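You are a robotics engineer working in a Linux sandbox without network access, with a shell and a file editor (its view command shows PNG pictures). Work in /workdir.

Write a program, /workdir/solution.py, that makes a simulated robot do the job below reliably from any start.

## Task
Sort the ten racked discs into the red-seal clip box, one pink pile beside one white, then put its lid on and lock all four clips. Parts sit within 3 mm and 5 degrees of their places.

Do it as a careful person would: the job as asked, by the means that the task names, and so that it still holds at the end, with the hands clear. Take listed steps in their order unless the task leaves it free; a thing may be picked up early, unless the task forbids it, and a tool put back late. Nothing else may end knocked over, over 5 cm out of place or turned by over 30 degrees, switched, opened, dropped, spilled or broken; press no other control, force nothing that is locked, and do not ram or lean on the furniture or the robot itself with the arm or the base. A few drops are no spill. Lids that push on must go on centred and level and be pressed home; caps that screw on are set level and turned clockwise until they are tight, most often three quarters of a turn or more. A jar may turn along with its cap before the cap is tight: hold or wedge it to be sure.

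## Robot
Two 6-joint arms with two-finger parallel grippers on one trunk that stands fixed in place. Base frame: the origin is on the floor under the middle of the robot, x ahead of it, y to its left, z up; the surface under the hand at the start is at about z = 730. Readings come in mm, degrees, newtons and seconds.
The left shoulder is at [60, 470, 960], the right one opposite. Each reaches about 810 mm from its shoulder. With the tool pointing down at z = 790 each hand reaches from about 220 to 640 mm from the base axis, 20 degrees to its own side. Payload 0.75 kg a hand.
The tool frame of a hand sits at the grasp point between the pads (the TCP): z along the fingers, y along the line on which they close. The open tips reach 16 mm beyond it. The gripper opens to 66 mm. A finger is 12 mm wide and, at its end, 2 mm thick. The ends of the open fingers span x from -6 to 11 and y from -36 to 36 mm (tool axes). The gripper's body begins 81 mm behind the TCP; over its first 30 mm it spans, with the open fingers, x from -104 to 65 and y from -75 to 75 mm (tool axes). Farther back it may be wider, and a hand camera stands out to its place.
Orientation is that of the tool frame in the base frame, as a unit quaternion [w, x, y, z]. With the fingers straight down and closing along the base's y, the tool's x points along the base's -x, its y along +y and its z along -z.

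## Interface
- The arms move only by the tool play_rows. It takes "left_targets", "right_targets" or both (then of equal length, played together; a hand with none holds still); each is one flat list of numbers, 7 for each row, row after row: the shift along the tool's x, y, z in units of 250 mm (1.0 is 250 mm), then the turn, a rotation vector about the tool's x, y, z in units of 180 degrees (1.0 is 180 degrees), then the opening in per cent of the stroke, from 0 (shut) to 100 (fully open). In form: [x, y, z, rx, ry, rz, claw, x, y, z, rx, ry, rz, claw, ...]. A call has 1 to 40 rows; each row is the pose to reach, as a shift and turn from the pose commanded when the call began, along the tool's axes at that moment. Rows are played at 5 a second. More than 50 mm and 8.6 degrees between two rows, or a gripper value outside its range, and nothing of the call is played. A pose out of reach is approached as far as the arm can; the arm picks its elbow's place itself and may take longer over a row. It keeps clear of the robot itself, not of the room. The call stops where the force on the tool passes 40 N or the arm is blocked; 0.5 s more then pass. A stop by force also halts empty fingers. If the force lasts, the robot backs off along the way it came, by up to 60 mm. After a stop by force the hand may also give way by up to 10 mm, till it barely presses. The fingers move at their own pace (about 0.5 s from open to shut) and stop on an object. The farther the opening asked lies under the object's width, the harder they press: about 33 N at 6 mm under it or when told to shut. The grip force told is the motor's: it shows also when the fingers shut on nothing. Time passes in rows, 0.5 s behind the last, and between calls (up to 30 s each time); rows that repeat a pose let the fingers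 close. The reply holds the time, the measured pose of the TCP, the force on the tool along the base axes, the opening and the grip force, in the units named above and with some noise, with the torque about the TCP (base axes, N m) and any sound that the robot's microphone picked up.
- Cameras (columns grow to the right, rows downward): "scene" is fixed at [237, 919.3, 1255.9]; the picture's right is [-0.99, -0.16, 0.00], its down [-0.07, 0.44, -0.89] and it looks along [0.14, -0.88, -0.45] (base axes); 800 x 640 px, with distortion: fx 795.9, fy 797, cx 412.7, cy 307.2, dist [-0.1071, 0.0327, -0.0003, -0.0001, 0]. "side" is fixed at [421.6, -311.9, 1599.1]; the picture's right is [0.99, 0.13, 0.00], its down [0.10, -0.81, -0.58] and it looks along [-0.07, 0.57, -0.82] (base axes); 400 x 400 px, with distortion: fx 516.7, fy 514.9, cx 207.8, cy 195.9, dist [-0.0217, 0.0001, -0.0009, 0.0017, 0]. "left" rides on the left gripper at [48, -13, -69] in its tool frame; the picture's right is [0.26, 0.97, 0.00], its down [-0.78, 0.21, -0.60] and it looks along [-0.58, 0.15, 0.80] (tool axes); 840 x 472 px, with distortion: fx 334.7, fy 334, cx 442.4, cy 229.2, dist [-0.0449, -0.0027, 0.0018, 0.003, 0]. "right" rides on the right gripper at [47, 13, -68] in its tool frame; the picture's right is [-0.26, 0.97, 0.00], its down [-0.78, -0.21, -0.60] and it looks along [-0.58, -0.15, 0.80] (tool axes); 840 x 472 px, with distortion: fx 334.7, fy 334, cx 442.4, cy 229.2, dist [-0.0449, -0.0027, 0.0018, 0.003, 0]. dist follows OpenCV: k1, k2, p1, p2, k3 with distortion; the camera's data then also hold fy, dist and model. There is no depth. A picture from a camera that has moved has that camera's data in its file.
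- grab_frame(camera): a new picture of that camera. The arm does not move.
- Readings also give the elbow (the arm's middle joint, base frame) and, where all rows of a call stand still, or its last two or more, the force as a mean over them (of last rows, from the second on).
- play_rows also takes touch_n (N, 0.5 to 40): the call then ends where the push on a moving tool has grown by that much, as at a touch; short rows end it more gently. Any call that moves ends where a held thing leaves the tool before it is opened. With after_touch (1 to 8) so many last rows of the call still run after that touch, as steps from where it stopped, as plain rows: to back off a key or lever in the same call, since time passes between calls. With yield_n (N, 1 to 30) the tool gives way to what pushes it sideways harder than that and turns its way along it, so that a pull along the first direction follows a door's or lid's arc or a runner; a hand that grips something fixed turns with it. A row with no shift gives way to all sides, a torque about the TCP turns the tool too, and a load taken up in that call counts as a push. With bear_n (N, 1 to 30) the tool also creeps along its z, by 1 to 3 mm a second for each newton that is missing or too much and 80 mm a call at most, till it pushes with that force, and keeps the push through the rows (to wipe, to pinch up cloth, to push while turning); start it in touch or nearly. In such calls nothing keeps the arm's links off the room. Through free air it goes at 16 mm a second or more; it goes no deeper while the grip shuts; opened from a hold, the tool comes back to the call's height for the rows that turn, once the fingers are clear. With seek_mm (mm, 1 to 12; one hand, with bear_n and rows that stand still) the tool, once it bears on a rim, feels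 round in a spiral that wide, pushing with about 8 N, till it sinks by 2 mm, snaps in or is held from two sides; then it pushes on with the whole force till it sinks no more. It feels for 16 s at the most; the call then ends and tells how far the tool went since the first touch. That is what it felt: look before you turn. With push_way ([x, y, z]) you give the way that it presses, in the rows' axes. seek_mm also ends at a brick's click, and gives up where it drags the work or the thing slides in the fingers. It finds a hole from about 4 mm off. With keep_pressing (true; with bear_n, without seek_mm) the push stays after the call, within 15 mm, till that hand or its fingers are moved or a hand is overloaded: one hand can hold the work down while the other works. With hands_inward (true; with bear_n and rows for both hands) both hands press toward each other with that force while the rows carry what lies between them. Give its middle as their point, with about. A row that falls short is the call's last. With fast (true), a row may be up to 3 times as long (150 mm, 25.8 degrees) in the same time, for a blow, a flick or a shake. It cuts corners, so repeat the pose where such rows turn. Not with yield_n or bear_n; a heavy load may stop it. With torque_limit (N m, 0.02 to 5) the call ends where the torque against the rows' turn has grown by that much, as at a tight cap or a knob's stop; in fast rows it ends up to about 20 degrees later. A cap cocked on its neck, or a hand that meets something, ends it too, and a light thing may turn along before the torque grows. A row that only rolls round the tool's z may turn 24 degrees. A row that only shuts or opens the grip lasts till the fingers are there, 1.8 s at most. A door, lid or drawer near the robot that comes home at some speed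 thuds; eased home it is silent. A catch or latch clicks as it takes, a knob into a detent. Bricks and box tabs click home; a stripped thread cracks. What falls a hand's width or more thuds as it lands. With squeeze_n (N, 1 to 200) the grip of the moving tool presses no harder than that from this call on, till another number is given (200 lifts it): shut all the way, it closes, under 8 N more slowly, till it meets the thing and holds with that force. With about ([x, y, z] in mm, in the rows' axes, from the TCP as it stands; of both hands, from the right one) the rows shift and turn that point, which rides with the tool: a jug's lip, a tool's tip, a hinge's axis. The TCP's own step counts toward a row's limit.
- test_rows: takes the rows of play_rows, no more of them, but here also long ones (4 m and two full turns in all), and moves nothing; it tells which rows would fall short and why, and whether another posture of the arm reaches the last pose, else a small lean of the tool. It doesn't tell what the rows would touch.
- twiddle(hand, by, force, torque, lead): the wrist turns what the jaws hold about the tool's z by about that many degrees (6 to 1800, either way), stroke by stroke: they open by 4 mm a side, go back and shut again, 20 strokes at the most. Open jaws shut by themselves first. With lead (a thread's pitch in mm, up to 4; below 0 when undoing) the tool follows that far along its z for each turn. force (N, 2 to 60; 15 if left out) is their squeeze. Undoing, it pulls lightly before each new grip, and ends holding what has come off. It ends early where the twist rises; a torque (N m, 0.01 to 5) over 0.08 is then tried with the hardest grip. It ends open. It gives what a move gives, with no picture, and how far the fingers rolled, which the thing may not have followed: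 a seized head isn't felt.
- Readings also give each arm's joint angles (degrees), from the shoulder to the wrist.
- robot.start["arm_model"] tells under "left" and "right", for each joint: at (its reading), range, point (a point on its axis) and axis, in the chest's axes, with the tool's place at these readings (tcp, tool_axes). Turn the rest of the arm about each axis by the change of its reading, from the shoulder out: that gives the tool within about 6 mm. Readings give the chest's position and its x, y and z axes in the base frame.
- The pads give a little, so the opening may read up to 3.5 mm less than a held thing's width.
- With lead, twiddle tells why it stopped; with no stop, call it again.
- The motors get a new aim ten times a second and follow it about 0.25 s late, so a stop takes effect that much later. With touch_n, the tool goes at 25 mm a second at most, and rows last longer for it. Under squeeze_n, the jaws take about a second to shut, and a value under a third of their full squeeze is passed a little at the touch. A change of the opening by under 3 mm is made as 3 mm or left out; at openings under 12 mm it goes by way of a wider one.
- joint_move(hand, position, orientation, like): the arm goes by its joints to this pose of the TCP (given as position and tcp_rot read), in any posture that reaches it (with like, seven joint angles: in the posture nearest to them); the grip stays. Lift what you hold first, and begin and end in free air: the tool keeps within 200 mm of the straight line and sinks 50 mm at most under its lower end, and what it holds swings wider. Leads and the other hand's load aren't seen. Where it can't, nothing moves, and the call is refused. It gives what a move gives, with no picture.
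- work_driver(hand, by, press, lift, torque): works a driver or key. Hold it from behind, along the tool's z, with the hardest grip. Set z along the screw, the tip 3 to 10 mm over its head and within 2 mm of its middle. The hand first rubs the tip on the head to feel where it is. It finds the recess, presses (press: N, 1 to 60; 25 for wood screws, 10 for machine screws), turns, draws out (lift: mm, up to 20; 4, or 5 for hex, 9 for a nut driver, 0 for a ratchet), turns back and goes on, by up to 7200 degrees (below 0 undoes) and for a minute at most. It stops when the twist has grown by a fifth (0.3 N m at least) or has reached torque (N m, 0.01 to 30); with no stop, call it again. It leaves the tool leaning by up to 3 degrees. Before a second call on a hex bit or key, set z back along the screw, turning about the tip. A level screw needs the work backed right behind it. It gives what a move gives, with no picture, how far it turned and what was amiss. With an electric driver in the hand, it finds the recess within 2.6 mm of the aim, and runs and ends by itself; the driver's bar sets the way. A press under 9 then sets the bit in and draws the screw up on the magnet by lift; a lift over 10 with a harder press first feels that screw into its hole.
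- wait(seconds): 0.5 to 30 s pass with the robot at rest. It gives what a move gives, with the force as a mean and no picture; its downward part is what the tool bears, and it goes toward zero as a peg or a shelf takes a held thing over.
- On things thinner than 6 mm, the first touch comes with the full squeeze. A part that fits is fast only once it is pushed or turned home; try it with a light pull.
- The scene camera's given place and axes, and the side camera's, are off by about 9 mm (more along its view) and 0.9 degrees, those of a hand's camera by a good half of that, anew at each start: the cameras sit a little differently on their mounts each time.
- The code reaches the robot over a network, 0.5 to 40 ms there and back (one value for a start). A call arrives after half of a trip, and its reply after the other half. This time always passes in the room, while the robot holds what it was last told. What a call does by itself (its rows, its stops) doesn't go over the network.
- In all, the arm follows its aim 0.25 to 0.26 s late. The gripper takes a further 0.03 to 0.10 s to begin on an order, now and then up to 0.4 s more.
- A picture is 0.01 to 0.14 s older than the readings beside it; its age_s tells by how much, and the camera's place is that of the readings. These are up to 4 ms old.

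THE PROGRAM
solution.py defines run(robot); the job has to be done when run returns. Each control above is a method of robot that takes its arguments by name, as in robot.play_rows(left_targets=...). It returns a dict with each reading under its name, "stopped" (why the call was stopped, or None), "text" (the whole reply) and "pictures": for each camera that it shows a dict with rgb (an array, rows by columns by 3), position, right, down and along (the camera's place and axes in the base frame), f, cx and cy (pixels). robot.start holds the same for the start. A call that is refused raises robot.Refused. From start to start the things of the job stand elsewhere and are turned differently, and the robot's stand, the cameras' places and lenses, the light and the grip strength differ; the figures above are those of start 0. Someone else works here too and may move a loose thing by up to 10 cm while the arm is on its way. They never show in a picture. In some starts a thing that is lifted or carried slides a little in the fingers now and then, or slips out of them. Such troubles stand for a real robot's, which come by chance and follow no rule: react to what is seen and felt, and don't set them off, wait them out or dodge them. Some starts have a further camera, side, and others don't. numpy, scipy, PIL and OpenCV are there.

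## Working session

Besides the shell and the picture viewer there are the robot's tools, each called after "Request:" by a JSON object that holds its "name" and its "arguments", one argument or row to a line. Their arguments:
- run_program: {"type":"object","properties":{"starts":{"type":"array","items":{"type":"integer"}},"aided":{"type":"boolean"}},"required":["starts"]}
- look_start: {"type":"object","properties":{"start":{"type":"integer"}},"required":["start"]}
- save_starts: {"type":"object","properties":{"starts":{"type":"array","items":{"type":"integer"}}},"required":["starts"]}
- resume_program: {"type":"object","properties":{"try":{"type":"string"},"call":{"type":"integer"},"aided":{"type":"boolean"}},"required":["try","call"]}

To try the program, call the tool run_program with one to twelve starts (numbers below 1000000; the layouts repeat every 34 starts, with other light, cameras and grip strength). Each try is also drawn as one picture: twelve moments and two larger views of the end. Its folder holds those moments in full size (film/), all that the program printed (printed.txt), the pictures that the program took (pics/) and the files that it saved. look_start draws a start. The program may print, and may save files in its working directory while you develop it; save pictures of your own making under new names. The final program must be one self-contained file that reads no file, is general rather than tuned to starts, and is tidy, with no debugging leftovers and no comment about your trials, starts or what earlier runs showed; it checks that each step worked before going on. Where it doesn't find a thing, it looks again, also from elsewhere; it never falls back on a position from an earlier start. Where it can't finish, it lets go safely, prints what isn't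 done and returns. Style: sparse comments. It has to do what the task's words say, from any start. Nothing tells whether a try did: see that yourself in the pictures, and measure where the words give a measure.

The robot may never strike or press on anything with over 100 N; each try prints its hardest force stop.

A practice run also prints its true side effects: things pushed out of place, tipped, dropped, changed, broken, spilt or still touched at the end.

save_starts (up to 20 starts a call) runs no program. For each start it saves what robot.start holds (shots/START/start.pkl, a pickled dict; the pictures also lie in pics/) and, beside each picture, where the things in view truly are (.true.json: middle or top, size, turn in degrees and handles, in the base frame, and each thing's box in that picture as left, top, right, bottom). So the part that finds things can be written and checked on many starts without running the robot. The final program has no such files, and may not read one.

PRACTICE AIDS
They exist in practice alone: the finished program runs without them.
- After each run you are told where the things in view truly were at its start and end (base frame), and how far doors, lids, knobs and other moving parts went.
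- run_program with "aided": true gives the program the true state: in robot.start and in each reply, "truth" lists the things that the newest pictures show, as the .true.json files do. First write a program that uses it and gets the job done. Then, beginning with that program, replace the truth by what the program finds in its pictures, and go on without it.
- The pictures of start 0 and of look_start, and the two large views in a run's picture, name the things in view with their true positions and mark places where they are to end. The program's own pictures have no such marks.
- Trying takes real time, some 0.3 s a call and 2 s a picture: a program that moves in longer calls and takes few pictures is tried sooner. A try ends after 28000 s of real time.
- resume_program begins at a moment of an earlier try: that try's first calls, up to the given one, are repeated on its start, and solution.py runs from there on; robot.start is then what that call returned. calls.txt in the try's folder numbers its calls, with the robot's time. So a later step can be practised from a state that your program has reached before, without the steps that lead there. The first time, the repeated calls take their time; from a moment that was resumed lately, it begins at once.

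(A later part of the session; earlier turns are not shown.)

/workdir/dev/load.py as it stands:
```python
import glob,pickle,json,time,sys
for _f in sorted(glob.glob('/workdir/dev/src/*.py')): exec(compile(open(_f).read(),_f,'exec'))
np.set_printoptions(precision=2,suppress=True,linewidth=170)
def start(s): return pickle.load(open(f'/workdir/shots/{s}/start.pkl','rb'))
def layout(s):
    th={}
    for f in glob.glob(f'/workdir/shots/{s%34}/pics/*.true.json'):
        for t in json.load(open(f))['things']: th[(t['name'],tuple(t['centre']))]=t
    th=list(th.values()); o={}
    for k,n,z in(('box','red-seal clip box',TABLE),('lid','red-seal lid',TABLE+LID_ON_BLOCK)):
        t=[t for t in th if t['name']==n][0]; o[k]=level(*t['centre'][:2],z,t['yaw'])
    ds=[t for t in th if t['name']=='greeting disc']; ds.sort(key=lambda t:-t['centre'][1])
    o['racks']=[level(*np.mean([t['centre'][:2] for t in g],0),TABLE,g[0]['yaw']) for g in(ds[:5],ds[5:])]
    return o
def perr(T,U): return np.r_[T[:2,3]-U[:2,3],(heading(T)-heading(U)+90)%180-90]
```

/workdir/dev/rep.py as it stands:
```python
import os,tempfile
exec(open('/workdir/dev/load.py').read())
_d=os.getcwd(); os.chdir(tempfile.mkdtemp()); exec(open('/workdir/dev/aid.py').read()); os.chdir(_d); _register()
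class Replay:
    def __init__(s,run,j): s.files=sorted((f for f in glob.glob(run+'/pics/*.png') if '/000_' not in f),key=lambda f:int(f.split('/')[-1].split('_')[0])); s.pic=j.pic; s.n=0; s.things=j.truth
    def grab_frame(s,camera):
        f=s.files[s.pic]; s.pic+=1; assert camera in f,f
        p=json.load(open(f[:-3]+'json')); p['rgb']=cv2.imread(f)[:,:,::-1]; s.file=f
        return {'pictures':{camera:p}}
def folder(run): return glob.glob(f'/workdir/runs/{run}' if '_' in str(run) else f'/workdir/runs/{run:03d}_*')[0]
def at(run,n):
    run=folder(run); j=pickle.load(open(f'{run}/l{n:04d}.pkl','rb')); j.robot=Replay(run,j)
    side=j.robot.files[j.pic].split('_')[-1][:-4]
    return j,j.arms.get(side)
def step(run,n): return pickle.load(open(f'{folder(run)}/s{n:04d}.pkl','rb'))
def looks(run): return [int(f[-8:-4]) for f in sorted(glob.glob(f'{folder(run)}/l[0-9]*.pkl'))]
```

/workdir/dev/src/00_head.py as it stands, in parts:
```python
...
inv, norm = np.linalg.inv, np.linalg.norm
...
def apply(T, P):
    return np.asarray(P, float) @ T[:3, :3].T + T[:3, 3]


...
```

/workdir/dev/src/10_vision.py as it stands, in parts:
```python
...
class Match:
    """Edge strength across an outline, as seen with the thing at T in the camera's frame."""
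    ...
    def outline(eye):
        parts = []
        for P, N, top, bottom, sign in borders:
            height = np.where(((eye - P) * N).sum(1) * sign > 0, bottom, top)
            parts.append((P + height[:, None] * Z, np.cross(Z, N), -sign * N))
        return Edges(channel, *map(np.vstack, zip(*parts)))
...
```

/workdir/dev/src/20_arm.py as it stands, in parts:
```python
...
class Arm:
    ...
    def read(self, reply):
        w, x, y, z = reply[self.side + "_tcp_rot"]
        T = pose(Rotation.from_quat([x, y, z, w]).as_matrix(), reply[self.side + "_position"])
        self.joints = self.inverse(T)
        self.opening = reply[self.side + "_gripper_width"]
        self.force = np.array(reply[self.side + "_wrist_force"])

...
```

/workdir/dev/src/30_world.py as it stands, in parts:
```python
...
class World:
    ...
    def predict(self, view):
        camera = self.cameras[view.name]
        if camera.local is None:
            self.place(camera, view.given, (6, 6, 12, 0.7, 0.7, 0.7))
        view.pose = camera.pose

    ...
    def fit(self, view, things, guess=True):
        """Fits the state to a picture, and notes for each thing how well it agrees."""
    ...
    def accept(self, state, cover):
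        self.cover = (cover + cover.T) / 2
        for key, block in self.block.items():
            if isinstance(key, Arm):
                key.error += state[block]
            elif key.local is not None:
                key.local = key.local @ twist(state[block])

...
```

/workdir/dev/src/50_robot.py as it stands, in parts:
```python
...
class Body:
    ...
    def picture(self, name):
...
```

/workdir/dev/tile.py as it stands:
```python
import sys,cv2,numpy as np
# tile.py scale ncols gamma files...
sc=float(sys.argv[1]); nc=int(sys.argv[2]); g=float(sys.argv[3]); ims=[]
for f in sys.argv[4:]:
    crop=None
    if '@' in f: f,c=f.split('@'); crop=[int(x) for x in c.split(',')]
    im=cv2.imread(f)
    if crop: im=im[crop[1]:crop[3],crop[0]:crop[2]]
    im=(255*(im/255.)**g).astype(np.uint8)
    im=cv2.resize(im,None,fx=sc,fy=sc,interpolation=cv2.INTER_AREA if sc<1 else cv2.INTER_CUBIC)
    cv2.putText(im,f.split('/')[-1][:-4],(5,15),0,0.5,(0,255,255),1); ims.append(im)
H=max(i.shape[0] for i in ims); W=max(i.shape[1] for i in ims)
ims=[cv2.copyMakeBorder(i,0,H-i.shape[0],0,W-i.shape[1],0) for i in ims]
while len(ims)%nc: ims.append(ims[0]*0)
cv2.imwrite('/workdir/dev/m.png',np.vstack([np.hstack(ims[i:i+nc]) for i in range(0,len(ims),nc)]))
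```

Request:
{"name": "run_program", "arguments": {
  "starts": [1,2,3,4,8,14,18,29],
  "aided": true
}}

```text
start 1: the program ran to its end; ended at 525 s after 396 calls; force stops 0; side effects: greeting white is still touched; picture: runs/018_start1/film.png
truly, at the start (base frame, mm): red-seal clip box middle [351.0, 53.0, 760.0], turned 103.0 degrees; greeting disc middle [378.0, 261.0, 775.0], turned -88.0 degrees; greeting disc middle [414.0, 262.0, 775.0], turned -88.0 degrees; greeting disc middle [450.0, 263.0, 775.0], turned -88.0 degrees; greeting disc middle [486.0, 265.0, 775.0], turned -88.0 degrees; greeting disc middle [522.0, 266.0, 775.0], turned -88.0 degrees; greeting disc middle [350.0, -175.0, 775.0], turned -82.0 degrees; greeting disc middle [386.0, -170.0, 775.0], turned -82.0 degrees; greeting disc middle [421.0, -166.0, 775.0], turned -82.0 degrees; greeting disc middle [457.0, -161.0, 775.0], turned -82.0 degrees; greeting disc middle [493.0, -156.0, 775.0], turned -82.0 degrees; red-seal lid middle [547.0, 43.0, 776.0], turned -75.0 degrees; red lid four-dot clip middle [485.0, 26.0, 780.0], turned to 0.0 degrees (shut 90.0, open 0.0); red lid three-dot clip middle [524.0, 132.0, 780.0], turned to 0.0 degrees (shut 90.0, open 0.0); disc rack middle [450.0, 263.0, 744.0], turned -88.0 degrees; lid block middle [547.0, 43.0, 752.0], turned -75.0 degrees
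truly, at the end (base frame, mm): red-seal clip box middle [358.0, 34.0, 760.0], turned 102.0 degrees; greeting disc middle [349.0, 69.0, 736.0], turned -161.0 degrees; greeting disc middle [361.0, -2.0, 733.0], turned 19.0 degrees; greeting disc middle [351.0, 70.0, 734.0], turned -160.0 degrees; greeting disc middle [349.0, 69.0, 733.0], turned -160.0 degrees; greeting disc middle [360.0, -1.0, 735.0], turned -178.0 degrees; greeting disc middle [366.0, -14.0, 766.0], turned -6.0 degrees; greeting disc middle [350.0, 69.0, 737.0], turned -160.0 degrees; greeting disc middle [421.0, -166.0, 775.0], turned -82.0 degrees; greeting disc middle [348.0, 69.0, 738.0], turned -161.0 degrees; greeting disc middle [350.0, 69.0, 740.0], turned -160.0 degrees; red-seal lid middle [547.0, 43.0, 776.0], turned -75.0 degrees; red lid four-dot clip middle [485.0, 26.0, 780.0], turned to 0.0 degrees (shut 90.0, open 0.0); disc rack middle [421.0, -166.0, 744.0], turned -82.0 degrees; lid block middle [547.0, 43.0, 752.0], turned -75.0 degrees; red lid three-dot clip middle [524.0, 132.0, 780.0], turned to 0.0 degrees (shut 90.0, open 0.0)
truly, parts that move: red lid four-dot clip turns from 90 (shut) to 0 (open) degrees: 0 at the start, 0 to 0 on the way, 0 at the end; red lid three-dot clip turns from 90 (shut) to 0 (open) degrees: 0 at the start, 0 to 0 on the way, 0 at the end; red lid one-dot clip turns from 90 (shut) to 0 (open) degrees: 0 at the start, 0 to 0 on the way, 0 at the end; red lid two-dot clip turns from 90 (shut) to 0 (open) degrees: 0 at the start, 0 to 0 on the way, 0 at the end
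Trying again: the left arm did not get there (it fell short)
Trying again: the left arm did not get there (it fell short)
Trying again: the left arm did not get there (it fell short)
Trying again: the left arm did not get there (it fell short)
Trying again: the left arm did not get there (it fell short)
Trying again: the left arm did not get there (it fell short)

start 2: the program ran to its end; ended at 758 s after 540 calls; force stops 0; side effects: red box/cap is still touched; picture: runs/018_start2/film.png
truly, at the start (base frame, mm): red-seal clip box middle [442.0, 104.0, 760.0], turned -79.0 degrees; greeting disc middle [416.0, 279.0, 775.0], turned -72.0 degrees; greeting disc middle [450.0, 290.0, 775.0], turned -72.0 degrees; greeting disc middle [484.0, 301.0, 775.0], turned -72.0 degrees; greeting disc middle [519.0, 311.0, 775.0], turned -72.0 degrees; greeting disc middle [553.0, 322.0, 775.0], turned -72.0 degrees; greeting disc middle [456.0, -69.0, 775.0], turned -124.0 degrees; greeting disc middle [486.0, -89.0, 775.0], turned -124.0 degrees; greeting disc middle [516.0, -109.0, 775.0], turned -124.0 degrees; greeting disc middle [546.0, -128.0, 775.0], turned -124.0 degrees; greeting disc middle [576.0, -148.0, 775.0], turned -124.0 degrees; red-seal lid middle [577.0, 119.0, 776.0], turned -79.0 degrees; red lid four-dot clip middle [513.0, 107.0, 780.0], turned to 0.0 degrees (shut 90.0, open 0.0); red lid three-dot clip middle [560.0, 210.0, 780.0], turned to 0.0 degrees (shut 90.0, open 0.0); disc rack middle [484.0, 301.0, 744.0], turned -72.0 degrees; disc rack middle [516.0, -109.0, 744.0], turned -124.0 degrees
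truly, at the end (base frame, mm): red-seal clip box middle [432.0, 108.0, 760.0], turned -77.0 degrees; greeting disc middle [424.0, 143.0, 733.0], turned -159.0 degrees; greeting disc middle [443.0, 75.0, 733.0], turned 21.0 degrees; greeting disc middle [424.0, 142.0, 736.0], turned 6.0 degrees; greeting disc middle [425.0, 143.0, 734.0], turned -159.0 degrees; greeting disc middle [444.0, 75.0, 735.0], turned 21.0 degrees; greeting disc middle [439.0, 74.0, 736.0], turned 156.0 degrees; greeting disc middle [422.0, 142.0, 737.0], turned -129.0 degrees; greeting disc middle [439.0, 74.0, 737.0], turned 154.0 degrees; greeting disc middle [422.0, 142.0, 739.0], turned -127.0 degrees; greeting disc middle [421.0, 142.0, 740.0], turned 97.0 degrees; red-seal lid middle [430.0, 109.0, 822.0], turned -79.0 degrees; red lid three-dot clip middle [413.0, 200.0, 823.0], turned to 0.0 degrees (shut 90.0, open 0.0); red lid two-dot clip middle [494.0, 121.0, 825.0], turned to 0.1 degrees (shut 90.0, open 0.0); red lid four-dot clip middle [369.0, 97.0, 818.0], turned to 47.8 degrees (shut 90.0, open 0.0); lid block middle [576.0, 119.0, 752.0], turned -80.0 degrees
truly, parts that move: red lid four-dot clip turns from 90 (shut) to 0 (open) degrees: 0 at the start, 0 to 47.8 on the way, 47.8 at the end; red lid three-dot clip turns from 90 (shut) to 0 (open) degrees: 0 at the start, 0 to 0 on the way, 0 at the end; red lid one-dot clip turns from 90 (shut) to 0 (open) degrees: 0 at the start, 0 to 0 on the way, 0 at the end; red lid two-dot clip turns from 90 (shut) to 0 (open) degrees: 0 at the start, 0 to 0.1 on the way, 0.1 at the end
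Trying again: the fingers missed the lid's ridge
Trying again: the lid has moved
Trying again: the lid was lost from sight
Trying again: the lid was lost from sight
Trying again: the lid was lost from sight
Trying again: the lid was lost from sight

start 3: the program ran to its end; ended at 591 s after 441 calls; force stops 0; side effects: red box/cap is still touched; red box flap4 is still touched; picture: runs/018_start3/film.png
truly, at the start (base frame, mm): red-seal clip box middle [419.0, 99.0, 760.0], turned 113.0 degrees; greeting disc middle [385.0, 361.0, 775.0], turned -95.0 degrees; greeting disc middle [421.0, 357.0, 775.0], turned -95.0 degrees; greeting disc middle [457.0, 354.0, 775.0], turned -95.0 degrees; greeting disc middle [492.0, 350.0, 775.0], turned -95.0 degrees; greeting disc middle [528.0, 347.0, 775.0], turned -95.0 degrees; greeting disc middle [358.0, -89.0, 775.0], turned -83.0 degrees; greeting disc middle [394.0, -85.0, 775.0], turned -83.0 degrees; greeting disc middle [429.0, -80.0, 775.0], turned -83.0 degrees; greeting disc middle [465.0, -76.0, 775.0], turned -83.0 degrees; greeting disc middle [501.0, -72.0, 775.0], turned -83.0 degrees; red-seal lid middle [598.0, 167.0, 776.0], turned -83.0 degrees; disc rack middle [429.0, -80.0, 744.0], turned -83.0 degrees; red lid four-dot clip middle [534.0, 159.0, 780.0], turned to 0.0 degrees (shut 90.0, open 0.0); disc rack middle [457.0, 354.0, 744.0], turned -95.0 degrees; red lid three-dot clip middle [587.0, 259.0, 780.0], turned to 0.0 degrees (shut 90.0, open 0.0)
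truly, at the end (base frame, mm): red-seal clip box middle [416.0, 105.0, 760.0], turned 114.0 degrees; greeting disc middle [402.0, 138.0, 736.0], turned -149.0 degrees; greeting disc middle [430.0, 73.0, 733.0], turned 32.0 degrees; greeting disc middle [401.0, 137.0, 734.0], turned -149.0 degrees; greeting disc middle [400.0, 137.0, 733.0], turned -148.0 degrees; greeting disc middle [430.0, 73.0, 735.0], turned -163.0 degrees; greeting disc middle [429.0, 72.0, 736.0], turned 15.0 degrees; greeting disc middle [400.0, 137.0, 737.0], turned 46.0 degrees; greeting disc middle [430.0, 72.0, 737.0], turned 1.0 degrees; greeting disc middle [401.0, 138.0, 739.0], turned 169.0 degrees; greeting disc middle [400.0, 138.0, 740.0], turned 166.0 degrees; red-seal lid middle [416.0, 104.0, 815.0], turned -65.0 degrees; red lid four-dot clip middle [358.0, 76.0, 818.0], turned to -0.6 degrees (shut 90.0, open 0.0); red lid three-dot clip middle [377.0, 188.0, 822.0], turned to 0.0 degrees (shut 90.0, open 0.0); red lid two-dot clip middle [475.0, 132.0, 819.0], turned to 0.1 degrees (shut 90.0, open 0.0); red lid one-dot clip middle [456.0, 20.0, 815.0], turned to 0.0 degrees (shut 90.0, open 0.0)
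truly, parts that move: red lid four-dot clip turns from 90 (shut) to 0 (open) degrees: 0 at the start, -0.6 to 0 on the way, -0.6 at the end; red lid three-dot clip turns from 90 (shut) to 0 (open) degrees: 0 at the start, 0 to 0 on the way, 0 at the end; red lid one-dot clip turns from 90 (shut) to 0 (open) degrees: 0 at the start, 0 to 0 on the way, 0 at the end; red lid two-dot clip turns from 90 (shut) to 0 (open) degrees: 0 at the start, 0 to 0.1 on the way, 0.1 at the end
Trying again: the fingers missed the lid's ridge
Trying again: the lid has moved
Trying again: the fingers missed the lid's ridge
Trying again: the lid was lost from sight
Trying again: the lid was lost from sight
Trying again: the lid was lost from sight

start 4: the program ran to its end; ended at 615 s after 455 calls; force stops 0; side effects: red box/cap is still touched; red box flap4 is still touched; picture: runs/018_start4/film.png
truly, at the start (base frame, mm): red-seal clip box middle [344.0, 28.0, 760.0], turned -156.0 degrees; greeting disc middle [329.0, 292.0, 775.0], turned -86.0 degrees; greeting disc middle [365.0, 294.0, 775.0], turned -86.0 degrees; greeting disc middle [401.0, 296.0, 775.0], turned -86.0 degrees; greeting disc middle [437.0, 299.0, 775.0], turned -86.0 degrees; greeting disc middle [473.0, 301.0, 775.0], turned -86.0 degrees; greeting disc middle [238.0, -112.0, 775.0], turned -99.0 degrees; greeting disc middle [274.0, -118.0, 775.0], turned -99.0 degrees; greeting disc middle [309.0, -123.0, 775.0], turned -99.0 degrees; greeting disc middle [345.0, -129.0, 775.0], turned -99.0 degrees; greeting disc middle [380.0, -135.0, 775.0], turned -99.0 degrees; red-seal lid middle [511.0, 55.0, 776.0], turned -73.0 degrees; disc rack middle [309.0, -123.0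, 744.0], turned -99.0 degrees; red lid four-dot clip middle [449.0, 36.0, 780.0], turned to 0.0 degrees (shut 90.0, open 0.0); red lid one-dot clip middle [538.0, -34.0, 780.0], turned to 0.0 degrees (shut 90.0, open 0.0); lid block middle [511.0, 55.0, 752.0], turned -73.0 degrees
truly, at the end (base frame, mm): red-seal clip box middle [347.0, 29.0, 760.0], turned -156.0 degrees; greeting disc middle [379.0, 45.0, 733.0], turned -73.0 degrees; greeting disc middle [314.0, 15.0, 735.0], turned -58.0 degrees; greeting disc middle [378.0, 47.0, 736.0], turned -75.0 degrees; greeting disc middle [379.0, 45.0, 734.0], turned -73.0 degrees; greeting disc middle [314.0, 14.0, 733.0], turned -57.0 degrees; greeting disc middle [313.0, 16.0, 736.0], turned -74.0 degrees; greeting disc middle [378.0, 47.0, 737.0], turned -58.0 degrees; greeting disc middle [316.0, 10.0, 737.0], turned -94.0 degrees; greeting disc middle [379.0, 45.0, 739.0], turned -43.0 degrees; greeting disc middle [380.0, 43.0, 740.0], turned -34.0 degrees; red-seal lid middle [346.0, 30.0, 815.0], turned -155.0 degrees; red lid four-dot clip middle [319.0, 89.0, 821.0], turned to -0.3 degrees (shut 90.0, open 0.0); red lid three-dot clip middle [430.0, 68.0, 822.0], turned to 0.0 degrees (shut 90.0, open 0.0); red lid two-dot clip middle [373.0, -30.0, 817.0], turned to 0.1 degrees (shut 90.0, open 0.0); red lid one-dot clip middle [262.0, -9.0, 816.0], turned to 0.0 degrees (shut 90.0, open 0.0)
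truly, parts that move: red lid four-dot clip turns from 90 (shut) to 0 (open) degrees: 0 at the start, -0.4 to 0 on the way, -0.3 at the end; red lid one-dot clip turns from 90 (shut) to 0 (open) degrees: 0 at the start, 0 to 0 on the way, 0 at the end; red lid three-dot clip turns from 90 (shut) to 0 (open) degrees: 0 at the start, 0 to 0 on the way, 0 at the end; red lid two-dot clip turns from 90 (shut) to 0 (open) degrees: 0 at the start, 0 to 0.1 on the way, 0.1 at the end
Trying again: the lid was lost from sight
Trying again: the lid was lost from sight
Trying again: the lid was lost from sight
Trying again: the lid was lost from sight
Trying again: the lid was lost from sight
Trying again: the lid was lost from sight

start 8: the program ran to its end; ended at 588 s after 450 calls; force stops 0; side effects: none; picture: runs/018_start8/film.png
truly, at the start (base frame, mm): red-seal clip box middle [321.0, 18.0, 760.0], turned -43.0 degrees; greeting disc middle [241.0, 186.0, 775.0], turned -80.0 degrees; greeting disc middle [276.0, 193.0, 775.0], turned -80.0 degrees; greeting disc middle [312.0, 199.0, 775.0], turned -80.0 degrees; greeting disc middle [347.0, 206.0, 775.0], turned -80.0 degrees; greeting disc middle [383.0, 212.0, 775.0], turned -80.0 degrees; greeting disc middle [303.0, -140.0, 775.0], turned -113.0 degrees; greeting disc middle [336.0, -154.0, 775.0], turned -113.0 degrees; greeting disc middle [369.0, -168.0, 775.0], turned -113.0 degrees; greeting disc middle [402.0, -182.0, 775.0], turned -113.0 degrees; greeting disc middle [435.0, -197.0, 775.0], turned -113.0 degrees; red-seal lid middle [507.0, 30.0, 776.0], turned -94.0 degrees; disc rack middle [369.0, -168.0, 744.0], turned -113.0 degrees; red lid one-dot clip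 middle [500.0, -62.0, 780.0], turned to 0.0 degrees (shut 90.0, open 0.0); red lid four-dot clip middle [442.0, 35.0, 780.0], turned to 0.0 degrees (shut 90.0, open 0.0); lid block middle [507.0, 30.0, 752.0], turned -94.0 degrees
truly, at the end (base frame, mm): red-seal clip box middle [319.0, 20.0, 760.0], turned -43.0 degrees; greeting disc middle [293.0, 45.0, 733.0], turned -125.0 degrees; greeting disc middle [345.0, -5.0, 733.0], turned -140.0 degrees; greeting disc middle [293.0, 44.0, 736.0], turned -125.0 degrees; greeting disc middle [292.0, 44.0, 734.0], turned -125.0 degrees; greeting disc middle [345.0, -5.0, 735.0], turned -139.0 degrees; greeting disc middle [343.0, -7.0, 736.0], turned -95.0 degrees; greeting disc middle [291.0, 43.0, 737.0], turned -127.0 degrees; greeting disc middle [345.0, -5.0, 737.0], turned -140.0 degrees; greeting disc middle [294.0, 45.0, 739.0], turned -124.0 degrees; greeting disc middle [292.0, 44.0, 740.0], turned -126.0 degrees; red-seal lid middle [495.0, 36.0, 776.0], turned -82.0 degrees; red lid four-dot clip middle [430.0, 27.0, 779.0], turned to -0.0 degrees (shut 90.0, open 0.0); red lid three-dot clip middle [482.0, 127.0, 779.0], turned to 0.0 degrees (shut 90.0, open 0.0); lid block middle [507.0, 30.0, 752.0], turned -94.0 degrees; red lid two-dot clip middle [559.0, 44.0, 781.0], turned to 0.0 degrees (shut 90.0, open 0.0)
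truly, parts that move: red lid one-dot clip turns from 90 (shut) to 0 (open) degrees: 0 at the start, 0 to 0 on the way, 0 at the end; red lid four-dot clip turns from 90 (shut) to 0 (open) degrees: 0 at the start, 0 to 0 on the way, -0 at the end; red lid three-dot clip turns from 90 (shut) to 0 (open) degrees: 0 at the start, 0 to 0 on the way, 0 at the end; red lid two-dot clip turns from 90 (shut) to 0 (open) degrees: 0 at the start, 0 to 0 on the way, 0 at the end
Trying again: the lid was lost from sight
Trying again: the lid was lost from sight
Trying again: the lid was lost from sight
Trying again: the fingers missed the lid's ridge
Trying again: the lid has moved
Trying again: the lid was lost from sight

start 14: the program ran to its end; ended at 531 s after 401 calls; force stops 0; side effects: red box/cap is still touched; picture: runs/018_start14/film.png
truly, at the start (base frame, mm): red-seal clip box middle [324.0, 28.0, 760.0], turned 53.0 degrees; greeting disc middle [350.0, 302.0, 775.0], turned -118.0 degrees; greeting disc middle [381.0, 285.0, 775.0], turned -118.0 degrees; greeting disc middle [413.0, 268.0, 775.0], turned -118.0 degrees; greeting disc middle [445.0, 252.0, 775.0], turned -118.0 degrees; greeting disc middle [477.0, 235.0, 775.0], turned -118.0 degrees; greeting disc middle [253.0, -128.0, 775.0], turned -97.0 degrees; greeting disc middle [289.0, -133.0, 775.0], turned -97.0 degrees; greeting disc middle [325.0, -138.0, 775.0], turned -97.0 degrees; greeting disc middle [360.0, -142.0, 775.0], turned -97.0 degrees; greeting disc middle [396.0, -147.0, 775.0], turned -97.0 degrees; red-seal lid middle [514.0, 71.0, 776.0], turned -91.0 degrees; disc rack middle [325.0, -138.0, 744.0], turned -97.0 degrees; red lid one-dot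 clip middle [513.0, -22.0, 780.0], turned to 0.0 degrees (shut 90.0, open 0.0); red lid four-dot clip middle [449.0, 72.0, 780.0], turned to 0.0 degrees (shut 90.0, open 0.0); red lid three-dot clip middle [515.0, 163.0, 780.0], turned to 0.0 degrees (shut 90.0, open 0.0)
truly, at the end (base frame, mm): red-seal clip box middle [325.0, 28.0, 760.0], turned 53.0 degrees; greeting disc middle [345.0, 58.0, 736.0], turned 149.0 degrees; greeting disc middle [303.0, -1.0, 733.0], turned -30.0 degrees; greeting disc middle [346.0, 57.0, 734.0], turned 150.0 degrees; greeting disc middle [346.0, 57.0, 733.0], turned 150.0 degrees; greeting disc middle [303.0, 0.0, 735.0], turned 135.0 degrees; greeting disc middle [302.0, 0.0, 736.0], turned -48.0 degrees; greeting disc middle [346.0, 57.0, 737.0], turned -16.0 degrees; greeting disc middle [302.0, 0.0, 737.0], turned 165.0 degrees; greeting disc middle [346.0, 57.0, 739.0], turned -4.0 degrees; greeting disc middle [346.0, 57.0, 740.0], turned -46.0 degrees; red-seal lid middle [325.0, 25.0, 821.0], turned -126.0 degrees; red lid four-dot clip middle [273.0, 63.0, 823.0], turned to -0.7 degrees (shut 90.0, open 0.0); red lid three-dot clip middle [380.0, 99.0, 823.0], turned to 0.0 degrees (shut 90.0, open 0.0); red lid two-dot clip middle [377.0, -14.0, 827.0], turned to 0.1 degrees (shut 90.0, open 0.0); red lid one-dot clip middle [270.0, -50.0, 826.0], turned to 0.0 degrees (shut 90.0, open 0.0)
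truly, parts that move: red lid one-dot clip turns from 90 (shut) to 0 (open) degrees: 0 at the start, 0 to 0 on the way, 0 at the end; red lid four-dot clip turns from 90 (shut) to 0 (open) degrees: 0 at the start, -0.8 to 0 on the way, -0.7 at the end; red lid three-dot clip turns from 90 (shut) to 0 (open) degrees: 0 at the start, 0 to 0 on the way, 0 at the end; red lid two-dot clip turns from 90 (shut) to 0 (open) degrees: 0 at the start, 0 to 0.1 on the way, 0.1 at the end
Trying again: the fingers missed the lid's ridge
Trying again: the lid has moved
Trying again: the lid was lost from sight
Trying again: the lid was lost from sight
Trying again: the lid was lost from sight
Trying again: the lid was lost from sight

start 18: the program ran to its end; ended at 644 s after 467 calls; force stops 0; side effects: none; picture: runs/018_start18/film.png
truly, at the start (base frame, mm): red-seal clip box middle [400.0, 172.0, 760.0], turned 60.0 degrees; greeting disc middle [344.0, 351.0, 775.0], turned -94.0 degrees; greeting disc middle [380.0, 349.0, 775.0], turned -94.0 degrees; greeting disc middle [416.0, 347.0, 775.0], turned -94.0 degrees; greeting disc middle [452.0, 344.0, 775.0], turned -94.0 degrees; greeting disc middle [488.0, 342.0, 775.0], turned -94.0 degrees; greeting disc middle [371.0, -83.0, 775.0], turned -116.0 degrees; greeting disc middle [403.0, -98.0, 775.0], turned -116.0 degrees; greeting disc middle [436.0, -114.0, 775.0], turned -116.0 degrees; greeting disc middle [468.0, -130.0, 775.0], turned -116.0 degrees; greeting disc middle [500.0, -146.0, 775.0], turned -116.0 degrees; red-seal lid middle [585.0, 112.0, 776.0], turned -88.0 degrees; disc rack middle [436.0, -114.0, 744.0], turned -116.0 degrees; red lid four-dot clip middle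 [520.0, 110.0, 780.0], turned to 0.0 degrees (shut 90.0, open 0.0); disc rack middle [416.0, 347.0, 744.0], turned -94.0 degrees; red lid one-dot clip middle [588.0, 20.0, 780.0], turned to 0.0 degrees (shut 90.0, open 0.0)
truly, at the end (base frame, mm): red-seal clip box middle [400.0, 172.0, 760.0], turned 60.0 degrees; greeting disc middle [417.0, 204.0, 736.0], turned -37.0 degrees; greeting disc middle [383.0, 140.0, 733.0], turned -22.0 degrees; greeting disc middle [417.0, 203.0, 734.0], turned -37.0 degrees; greeting disc middle [416.0, 204.0, 733.0], turned -37.0 degrees; greeting disc middle [382.0, 141.0, 735.0], turned -22.0 degrees; greeting disc middle [381.0, 141.0, 736.0], turned -177.0 degrees; greeting disc middle [414.0, 205.0, 737.0], turned 8.0 degrees; greeting disc middle [383.0, 140.0, 737.0], turned 97.0 degrees; greeting disc middle [418.0, 203.0, 739.0], turned -157.0 degrees; greeting disc middle [416.0, 204.0, 740.0], turned -157.0 degrees; red-seal lid middle [566.0, 119.0, 776.0], turned -71.0 degrees; red lid four-dot clip middle [505.0, 98.0, 778.0], turned to 0.0 degrees (shut 90.0, open 0.0); red lid three-dot clip middle [536.0, 206.0, 779.0], turned to 0.0 degrees (shut 90.0, open 0.0); lid block middle [585.0, 112.0, 752.0], turned -88.0 degrees; red lid two-dot clip middle [628.0, 140.0, 781.0], turned to 0.0 degrees (shut 90.0, open 0.0)
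truly, parts that move: red lid four-dot clip turns from 90 (shut) to 0 (open) degrees: 0 at the start, 0 to 0 on the way, 0 at the end; red lid one-dot clip turns from 90 (shut) to 0 (open) degrees: 0 at the start, 0 to 0 on the way, 0 at the end; red lid three-dot clip turns from 90 (shut) to 0 (open) degrees: 0 at the start, 0 to 0 on the way, 0 at the end; red lid two-dot clip turns from 90 (shut) to 0 (open) degrees: 0 at the start, 0 to 0 on the way, 0 at the end
Trying again: the fingers missed the lid's ridge
Trying again: the fingers missed the lid's ridge
Trying again: the lid has moved
Trying again: the lid was lost from sight
Trying again: the fingers missed the lid's ridge
Trying again: the fingers missed the lid's ridge

start 29: the program ran to its end; ended at 704 s after 481 calls; force stops 0; side effects: red box/cap is still touched; picture: runs/018_start29/film.png
truly, at the start (base frame, mm): red-seal clip box middle [419.0, 150.0, 760.0], turned -92.0 degrees; greeting disc middle [412.0, 322.0, 775.0], turned -97.0 degrees; greeting disc middle [448.0, 318.0, 775.0], turned -97.0 degrees; greeting disc middle [483.0, 313.0, 775.0], turned -97.0 degrees; greeting disc middle [519.0, 309.0, 775.0], turned -97.0 degrees; greeting disc middle [555.0, 304.0, 775.0], turned -97.0 degrees; greeting disc middle [428.0, -74.0, 775.0], turned -120.0 degrees; greeting disc middle [460.0, -92.0, 775.0], turned -120.0 degrees; greeting disc middle [491.0, -110.0, 775.0], turned -120.0 degrees; greeting disc middle [522.0, -128.0, 775.0], turned -120.0 degrees; greeting disc middle [553.0, -146.0, 775.0], turned -120.0 degrees; red-seal lid middle [585.0, 96.0, 776.0], turned -88.0 degrees; disc rack middle [491.0, -110.0, 744.0], turned -120.0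 degrees; red lid four-dot clip middle [520.0, 94.0, 780.0], turned to 0.0 degrees (shut 90.0, open 0.0); disc rack middle [483.0, 313.0, 744.0], turned -97.0 degrees; red lid three-dot clip middle [581.0, 189.0, 780.0], turned to 0.0 degrees (shut 90.0, open 0.0)
truly, at the end (base frame, mm): red-seal clip box middle [419.0, 151.0, 760.0], turned -92.0 degrees; greeting disc middle [420.0, 187.0, 736.0], turned -174.0 degrees; greeting disc middle [416.0, 116.0, 733.0], turned 5.0 degrees; greeting disc middle [420.0, 187.0, 734.0], turned -175.0 degrees; greeting disc middle [421.0, 187.0, 733.0], turned -175.0 degrees; greeting disc middle [418.0, 116.0, 735.0], turned 169.0 degrees; greeting disc middle [416.0, 115.0, 736.0], turned 125.0 degrees; greeting disc middle [420.0, 187.0, 737.0], turned -129.0 degrees; greeting disc middle [419.0, 115.0, 737.0], turned 125.0 degrees; greeting disc middle [419.0, 187.0, 739.0], turned -143.0 degrees; greeting disc middle [423.0, 187.0, 740.0], turned 78.0 degrees; red-seal lid middle [420.0, 149.0, 819.0], turned -92.0 degrees; red lid four-dot clip middle [355.0, 151.0, 822.0], turned to -0.2 degrees (shut 90.0, open 0.0); red lid three-dot clip middle [423.0, 242.0, 822.0], turned to 0.0 degrees (shut 90.0, open 0.0); red lid two-dot clip middle [485.0, 148.0, 823.0], turned to 0.1 degrees (shut 90.0, open 0.0); red lid one-dot clip middle [418.0, 57.0, 824.0], turned to 0.0 degrees (shut 90.0, open 0.0)
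truly, parts that move: red lid four-dot clip turns from 90 (shut) to 0 (open) degrees: 0 at the start, -0.3 to 0 on the way, -0.2 at the end; red lid three-dot clip turns from 90 (shut) to 0 (open) degrees: 0 at the start, 0 to 0 on the way, 0 at the end; red lid one-dot clip turns from 90 (shut) to 0 (open) degrees: 0 at the start, 0 to 0 on the way, 0 at the end; red lid two-dot clip turns from 90 (shut) to 0 (open) degrees: 0 at the start, 0 to 0.1 on the way, 0.1 at the end
Trying again: the lid was lost from sight
Trying again: the lid was lost from sight
Trying again: the lid was lost from sight
Trying again: the lid was lost from sight
Trying again: the lid was lost from sight
Trying again: the lid was lost from sight
```

```bash
cd /workdir; for s in 4 8 18 29; do echo S$s; awk '/pick_lid/{f=1} f' runs/018_start$s/log.txt | sed -E 's/ (r0|r1|!r0|!r1|P|W|!P|!W):[0-9]+\/[0-9]+//g' | cut -c1-170 | head -16; done
```

```text
S4
== #373 pick_lid t=494 wall=581 
  #375 l t0.2 o21.7 corr[-0.1 -0.1  0. ] !box:13/24 lid:66/113 Elid[-4.1  0.3 -0.6]
  #378 l t0.2 o21.7 corr[-0.  0.  0.] !box:13/25 lid:62/108 Elid[-4.3  0.5 -0.6]
  #380 l t0.2 o21.7 corr[ 0.  -0.   0.1] !box:13/19 lid:52/106 Elid[-4.3  0.5 -0.6]
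  #388 l t0.3 o10.8 corr[-0.1 -0.   0.1] box:25/38 lid:39/76 Ebox[-4.9  1.6 -0. ] Elid[-4.7  0.7 -0.6] heldlid[-54.6  50.1  11.9] tilt[-0.3 -2.6]
    [('clip box', [347.0, 29.0, 760.0], -156.0, 0), ('lid', [512.0, 55.0, 833.0], -72.0, 4)]
== #388 lay_lid t=510 wall=581 
  #390 l t0.4 o10.8 corr[ 0.1 -0.1 -0. ] box:24/35 !lid:32/78 Ebox[-4.9  1.6 -0. ] heldlid[-54.6  50.1  11.9] tilt[  7.3 -19.3]
  #392 l t0.4 o10.8 corr[-0.4 -0.  -0. ] box:44/71 !lid:37/76 Ebox[-4.6  1.5 -0. ] heldlid[-54.6  50.1  11.9] tilt[  8.8 -12. ]
  #397 l t0.3 o10.8 corr[-0.1 -0.  -0. ] !lid:30/76 heldlid[-54.6  50.1  11.9] tilt[-0.3 -0. ]
TROUBLE the lid was lost from sight
== #398 lay_lid t=528 wall=581 
  #400 l t0.4 o10.8 corr[-0. -0. -0.] box:26/36 !lid:32/77 Ebox[-4.6  1.5 -0.1] heldlid[-54.6  50.1  11.9] tilt[  7.5 -19.2]
  #402 l t0.3 o10.8 corr[0.  0.1 0. ] box:48/72 !lid:37/75 Ebox[-4.6  1.5 -0. ] heldlid[-54.6  50.1  11.9] tilt[  9.4 -12.1]
  #405 l t0.3 o10.8 corr[0. 0. 0.] !lid:30/78 heldlid[-54.6  50.1  11.9] tilt[0. 0.]
TROUBLE the lid was lost from sight
S8
== #391 pick_lid t=516 wall=602 
  #394 l t0.2 o21.8 corr[-0.3 -0.1  0. ] !box:3/12 lid:52/114 Elid[ 3.8  0.6 -0.1]
  #397 l t0.4 o21.8 corr[0. 0. 0.] !lid:46/109
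TROUBLE the lid was lost from sight
== #398 pick_lid t=530 wall=602 
  #400 l t0.2 o21.8 corr[-0.3  0.  -0.1] !box:3/10 lid:57/111 Elid[ 3.6  0.9 -0.1]
  #404 l t0.4 o21.8 corr[0. 0. 0.] !lid:45/110
TROUBLE the lid was lost from sight
== #405 pick_lid t=538 wall=602 
  #407 l t0.2 o21.8 corr[-0.1  0.  -0.1] !box:3/10 lid:53/111 Elid[ 3.4  0.9 -0.1]
  #411 l t0.2 o21.8 corr[-0.3  0.1 -0. ] lid:50/110 Elid[ 3.3  1.1 -0.1]
  #413 l t0.3 o21.8 corr[-0.1  0.1  0. ] !lid:43/106
TROUBLE the lid was lost from sight
== #414 pick_lid t=547 wall=602 
  #416 l t0.2 o21.8 corr[-0.1  0.1 -0. ] !box:4/12 lid:60/111 Elid[ 3.3  1.2 -0.1]
  #420 l t0.1 o21.8 corr[-0.   0.1  0.1] lid:59/106 Elid[ 3.2  1.3 -0.1]
S18
== #389 pick_lid t=555 wall=686 
  #391 l t0.1 o22.0 corr[-0.3 -0.3  0.1] box:20/34 lid:83/116 Ebox[ 4.6 -0.2  0.1] Elid[ 5.4  0.2 -0.3]
  #395 l t0.2 o22.0 corr[-0.2  0.1 -0.1] !box:8/25 lid:72/111 Elid[ 5.2  0.4 -0.3]
  #397 l t0.2 o22.0 corr[-0.2  0.1 -0.1] !box:6/21 lid:63/106 Elid[ 5.   0.5 -0.3]
TROUBLE the fingers missed the lid's ridge
== #404 pick_lid t=573 wall=686 
  #406 l t0.4 o22.0 corr[0.1 0.  0. ] !box:15/33 lid:74/112 Elid[ 4.6  0.5 -0.2]
  #409 l t0.1 o22.0 corr[-0.2  0.1 -0. ] !box:15/25 lid:73/110 Elid[ 4.6  0.8 -0.2]
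  #412 l t0.1 o22.0 corr[-0.  0.  0.] !box:7/21 lid:58/107 Elid[ 4.5  0.8 -0.2]
TROUBLE the fingers missed the lid's ridge
== #416 pick_lid t=586 wall=686 
  #418 l t0.4 o22.0 corr[ 0.  -0.1  0.1] box:26/35 !lid:5/114 Ebox[4.2 0.1 0.1]
  #420 l t0.3 o22.0 corr[-0.   0.3 -0.2] box:25/30 !lid:0/76 Ebox[4.2 0.1 0.2]
  #422 l t0.3 o22.0 corr[-0.  -0.2  0.1] lid:76/118 Elid[4.5 0.4 0.3]
TROUBLE the lid has moved
== #422 pick_lid t=594 wall=686 
S29
== #421 pick_lid t=624 wall=729 
  #423 l t0.3 o22.3 corr[-0.6 -0.3 -0.4] !box:27/63 lid:86/120 Elid[-4.8  2.  -0.1]
  #425 l t0.2 o22.3 corr[-0.1  0.1 -0.1] !box:10/39 lid:66/113 Elid[-5.   2.1 -0. ]
  #427 l t0.2 o22.3 corr[-0.1  0.2 -0.2] !box:11/33 lid:57/110 Elid[-5.2  2.2 -0. ]
  #435 l t0.3 o10.4 corr[ 0.   0.  -0.1] box:37/72 !lid:21/56 Ebox[-4.5  2.1  0.1] heldlid[-53.2  47.8  16.3] tilt[-0.1  0.1]
    [('clip box', [419.0, 151.0, 760.0], -92.0, 0), ('lid', [587.0, 96.0, 828.0], -87.0, 0)]
== #435 lay_lid t=641 wall=729 
  #437 l t0.3 o10.4 corr[-0.1  0.3 -0.2] box:76/92 !lid:23/56 Ebox[-4.5  2.1  0.1] heldlid[-53.2  47.8  16.3] tilt[  0.5 -14.8]
  #440 l t0.3 o10.4 corr[-0.  -0.1 -0. ] !lid:20/56 heldlid[-53.2  47.8  16.3] tilt[-0.2 -0.2]
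TROUBLE the lid was lost from sight
== #441 lay_lid t=649 wall=729 
  #443 l t0.3 o10.4 corr[-0.   0.1 -0.3] box:80/94 !lid:23/55 Ebox[-4.5  2.   0.1] heldlid[-53.2  47.8  16.3] tilt[  0.5 -14.4]
  #448 l t0.3 o10.4 corr[-0.1  0.1 -0.1] !lid:29/56 heldlid[-53.2  47.8  16.3] tilt[-0.   0.1]
TROUBLE the lid was lost from sight
== #449 lay_lid t=660 wall=729 
  #451 l t0.4 o10.4 corr[-0.1 -0.1 -0.1] box:80/93 !lid:26/57 Ebox[-4.6  1.9  0.1] heldlid[-53.2  47.8  16.3] tilt[  0.6 -14.6]
```

```bash
cd /workdir; python3 dev/tile.py 0.8 2 1 runs/018_start8/v0397.jpg runs/018_start18/v0397.jpg runs/018_start4/v0397.jpg runs/018_start29/v0440.jpg
```

```text
(no output)
```

View /workdir/dev/m.png

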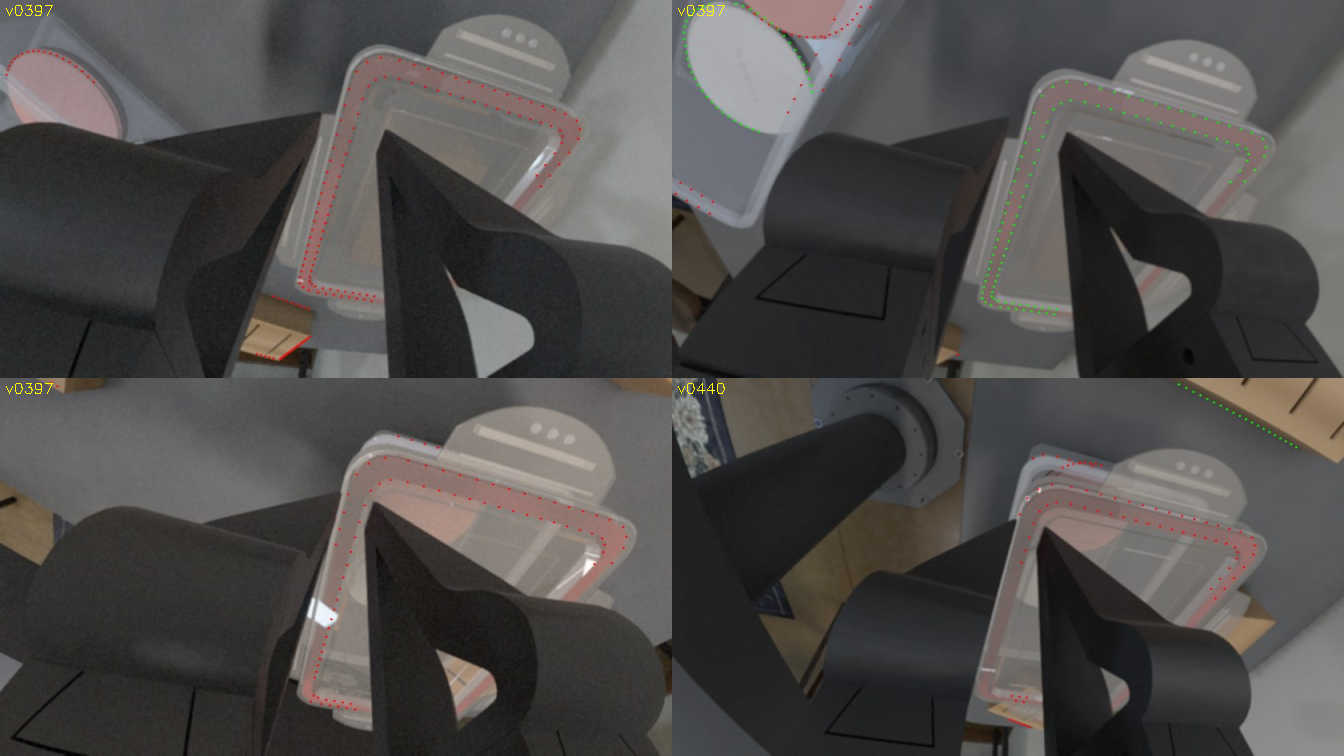

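```bash
cd /workdir; cat > /tmp/a.py <<'EOF'
exec(open('/workdir/dev/rep.py').read())
for run,n in(('018_start8',397),('018_start18',397),('018_start4',397),('018_start29',440)):
    j,a=at(run,n); w=j.world; v=j.picture(a.side)
    st,cv=w.fit(v,[w.lid]); w.accept(st,cv); w.predict(v)
    e=w.outline(v,w.lid); m=Match(v,e,inv(v.pose)@w.lid.pose,6)
    print(run,'floor',round(v.floor['red'],3),w.lid.count,w.lid.visible)
    P=e.points; outer=(abs(P[:,0])>77)|(abs(P[:,1])>50); 
    for nm,side in(('x+',P[:,0]>70),('x-',P[:,0]<-70),('y+',(P[:,1]>44)&(abs(P[:,0])<62)),('y-',(P[:,1]<-44)&(abs(P[:,0])<62))):
        for o in(1,0):
            k=side&(outer==o)&m.visible
            if k.sum()>3: print('  ',nm,'out' if o else 'in ',k.sum(),'d',int(np.median(apply(inv(v.pose)@w.lid.pose,P[k])[:,2])),np.array2string(m.strength[k].mean(0)[::2],precision=1),'rawstep',round(float(m.strength[k].max(1).mean()*v.floor['red']),3))
EOF
python3 /tmp/a.py
```

```text
018_start8 floor 0.047 54 109
   x+ out 18 d 102 [0.3 0.8 1.5 2.2 2.8 3.1 2.9 2.4 1.7 1.1 0.6 0.2 0.1] rawstep 0.154
   x+ in  20 d 106 [0.2 0.3 0.5 1.  1.7 2.5 3.1 3.2 2.9 2.1 1.2 0.5 0.1] rawstep 0.16
   x- out 10 d 191 [ 0.1  0.5  1.3  2.6  3.8  4.4  4.1  2.9  0.9 -1.1 -2.4 -2.9 -2.8] rawstep 0.207
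   x- in  11 d 187 [ 0.4  0.4  0.4  0.7  1.3  2.4  3.3  3.7  3.5  2.6  0.8 -1.1 -2.9] rawstep 0.188
   y+ out 18 d 140 [ 0.1  0.1  0.6  1.5  2.8  3.9  4.5  4.4  3.6  2.3  1.2  0.4 -0. ] rawstep 0.217
   y+ in  18 d 141 [-0.1  0.   0.6  1.5  2.8  3.9  4.5  4.3  3.4  2.1  1.   0.4  0.1] rawstep 0.214
018_start18 floor 0.025 59 106
   x+ out 18 d 102 [0.2 0.9 2.  3.3 4.2 4.6 4.4 3.6 2.5 1.7 1.1 0.6 0.3] rawstep 0.125
   x+ in  20 d 105 [0.5 0.9 1.6 2.6 3.5 4.2 4.4 3.9 3.  1.9 1.  0.5 0.2] rawstep 0.118
   x- out 10 d 190 [ 0.4  0.9  1.9  3.4  5.   5.9  5.7  4.   1.3 -1.4 -3.4 -4.3 -3.9] rawstep 0.154
   x- in  11 d 186 [ 0.5  0.3  0.4  0.9  1.8  3.1  4.5  5.2  4.7  3.   0.4 -2.5 -4.6] rawstep 0.135
   y+ out 18 d 140 [0.1 0.6 1.5 2.7 4.  4.9 5.1 4.5 3.4 2.1 1.1 0.4 0.1] rawstep 0.133
   y+ in  18 d 141 [-0.1  0.1  0.8  2.   3.4  4.5  5.   4.6  3.7  2.4  1.3  0.6  0.3] rawstep 0.127
018_start4 floor 0.052 18 75
   x+ out 18 d 85 [0.3 0.5 0.9 1.6 2.3 2.6 2.5 2.1 1.5 0.9 0.5 0.3 0.2] rawstep 0.155
   x+ in  20 d 88 [0.3 0.4 0.8 1.3 1.7 2.  2.  1.7 1.2 0.7 0.4 0.2 0. ] rawstep 0.117
   x- out 6 d 174 [-0.1 -0.   0.3  1.1  2.3  4.1  4.9  4.6  3.1  0.9 -1.3 -2.9 -3.5] rawstep 0.259
   x- in  6 d 170 [ 0.1  0.2  0.7  1.5  2.4  3.3  3.8  3.6  2.4  0.4 -1.9 -3.7 -4.1] rawstep 0.203
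   y+ in  17 d 124 [-0.3 -0.2  0.2  0.8  1.4  1.8  2.   1.5  1.   0.6  0.2 -0.  -0.1] rawstep 0.108
018_start29 floor 0.026 19 56
   x+ out 18 d 100 [0.8 1.1 1.6 2.3 3.3 4.1 4.4 4.2 3.5 2.6 1.6 1.  0.7] rawstep 0.12
   x+ in  20 d 103 [0.2 0.6 1.4 2.5 3.6 4.4 4.5 4.  2.9 1.8 0.9 0.3 0.1] rawstep 0.124
```

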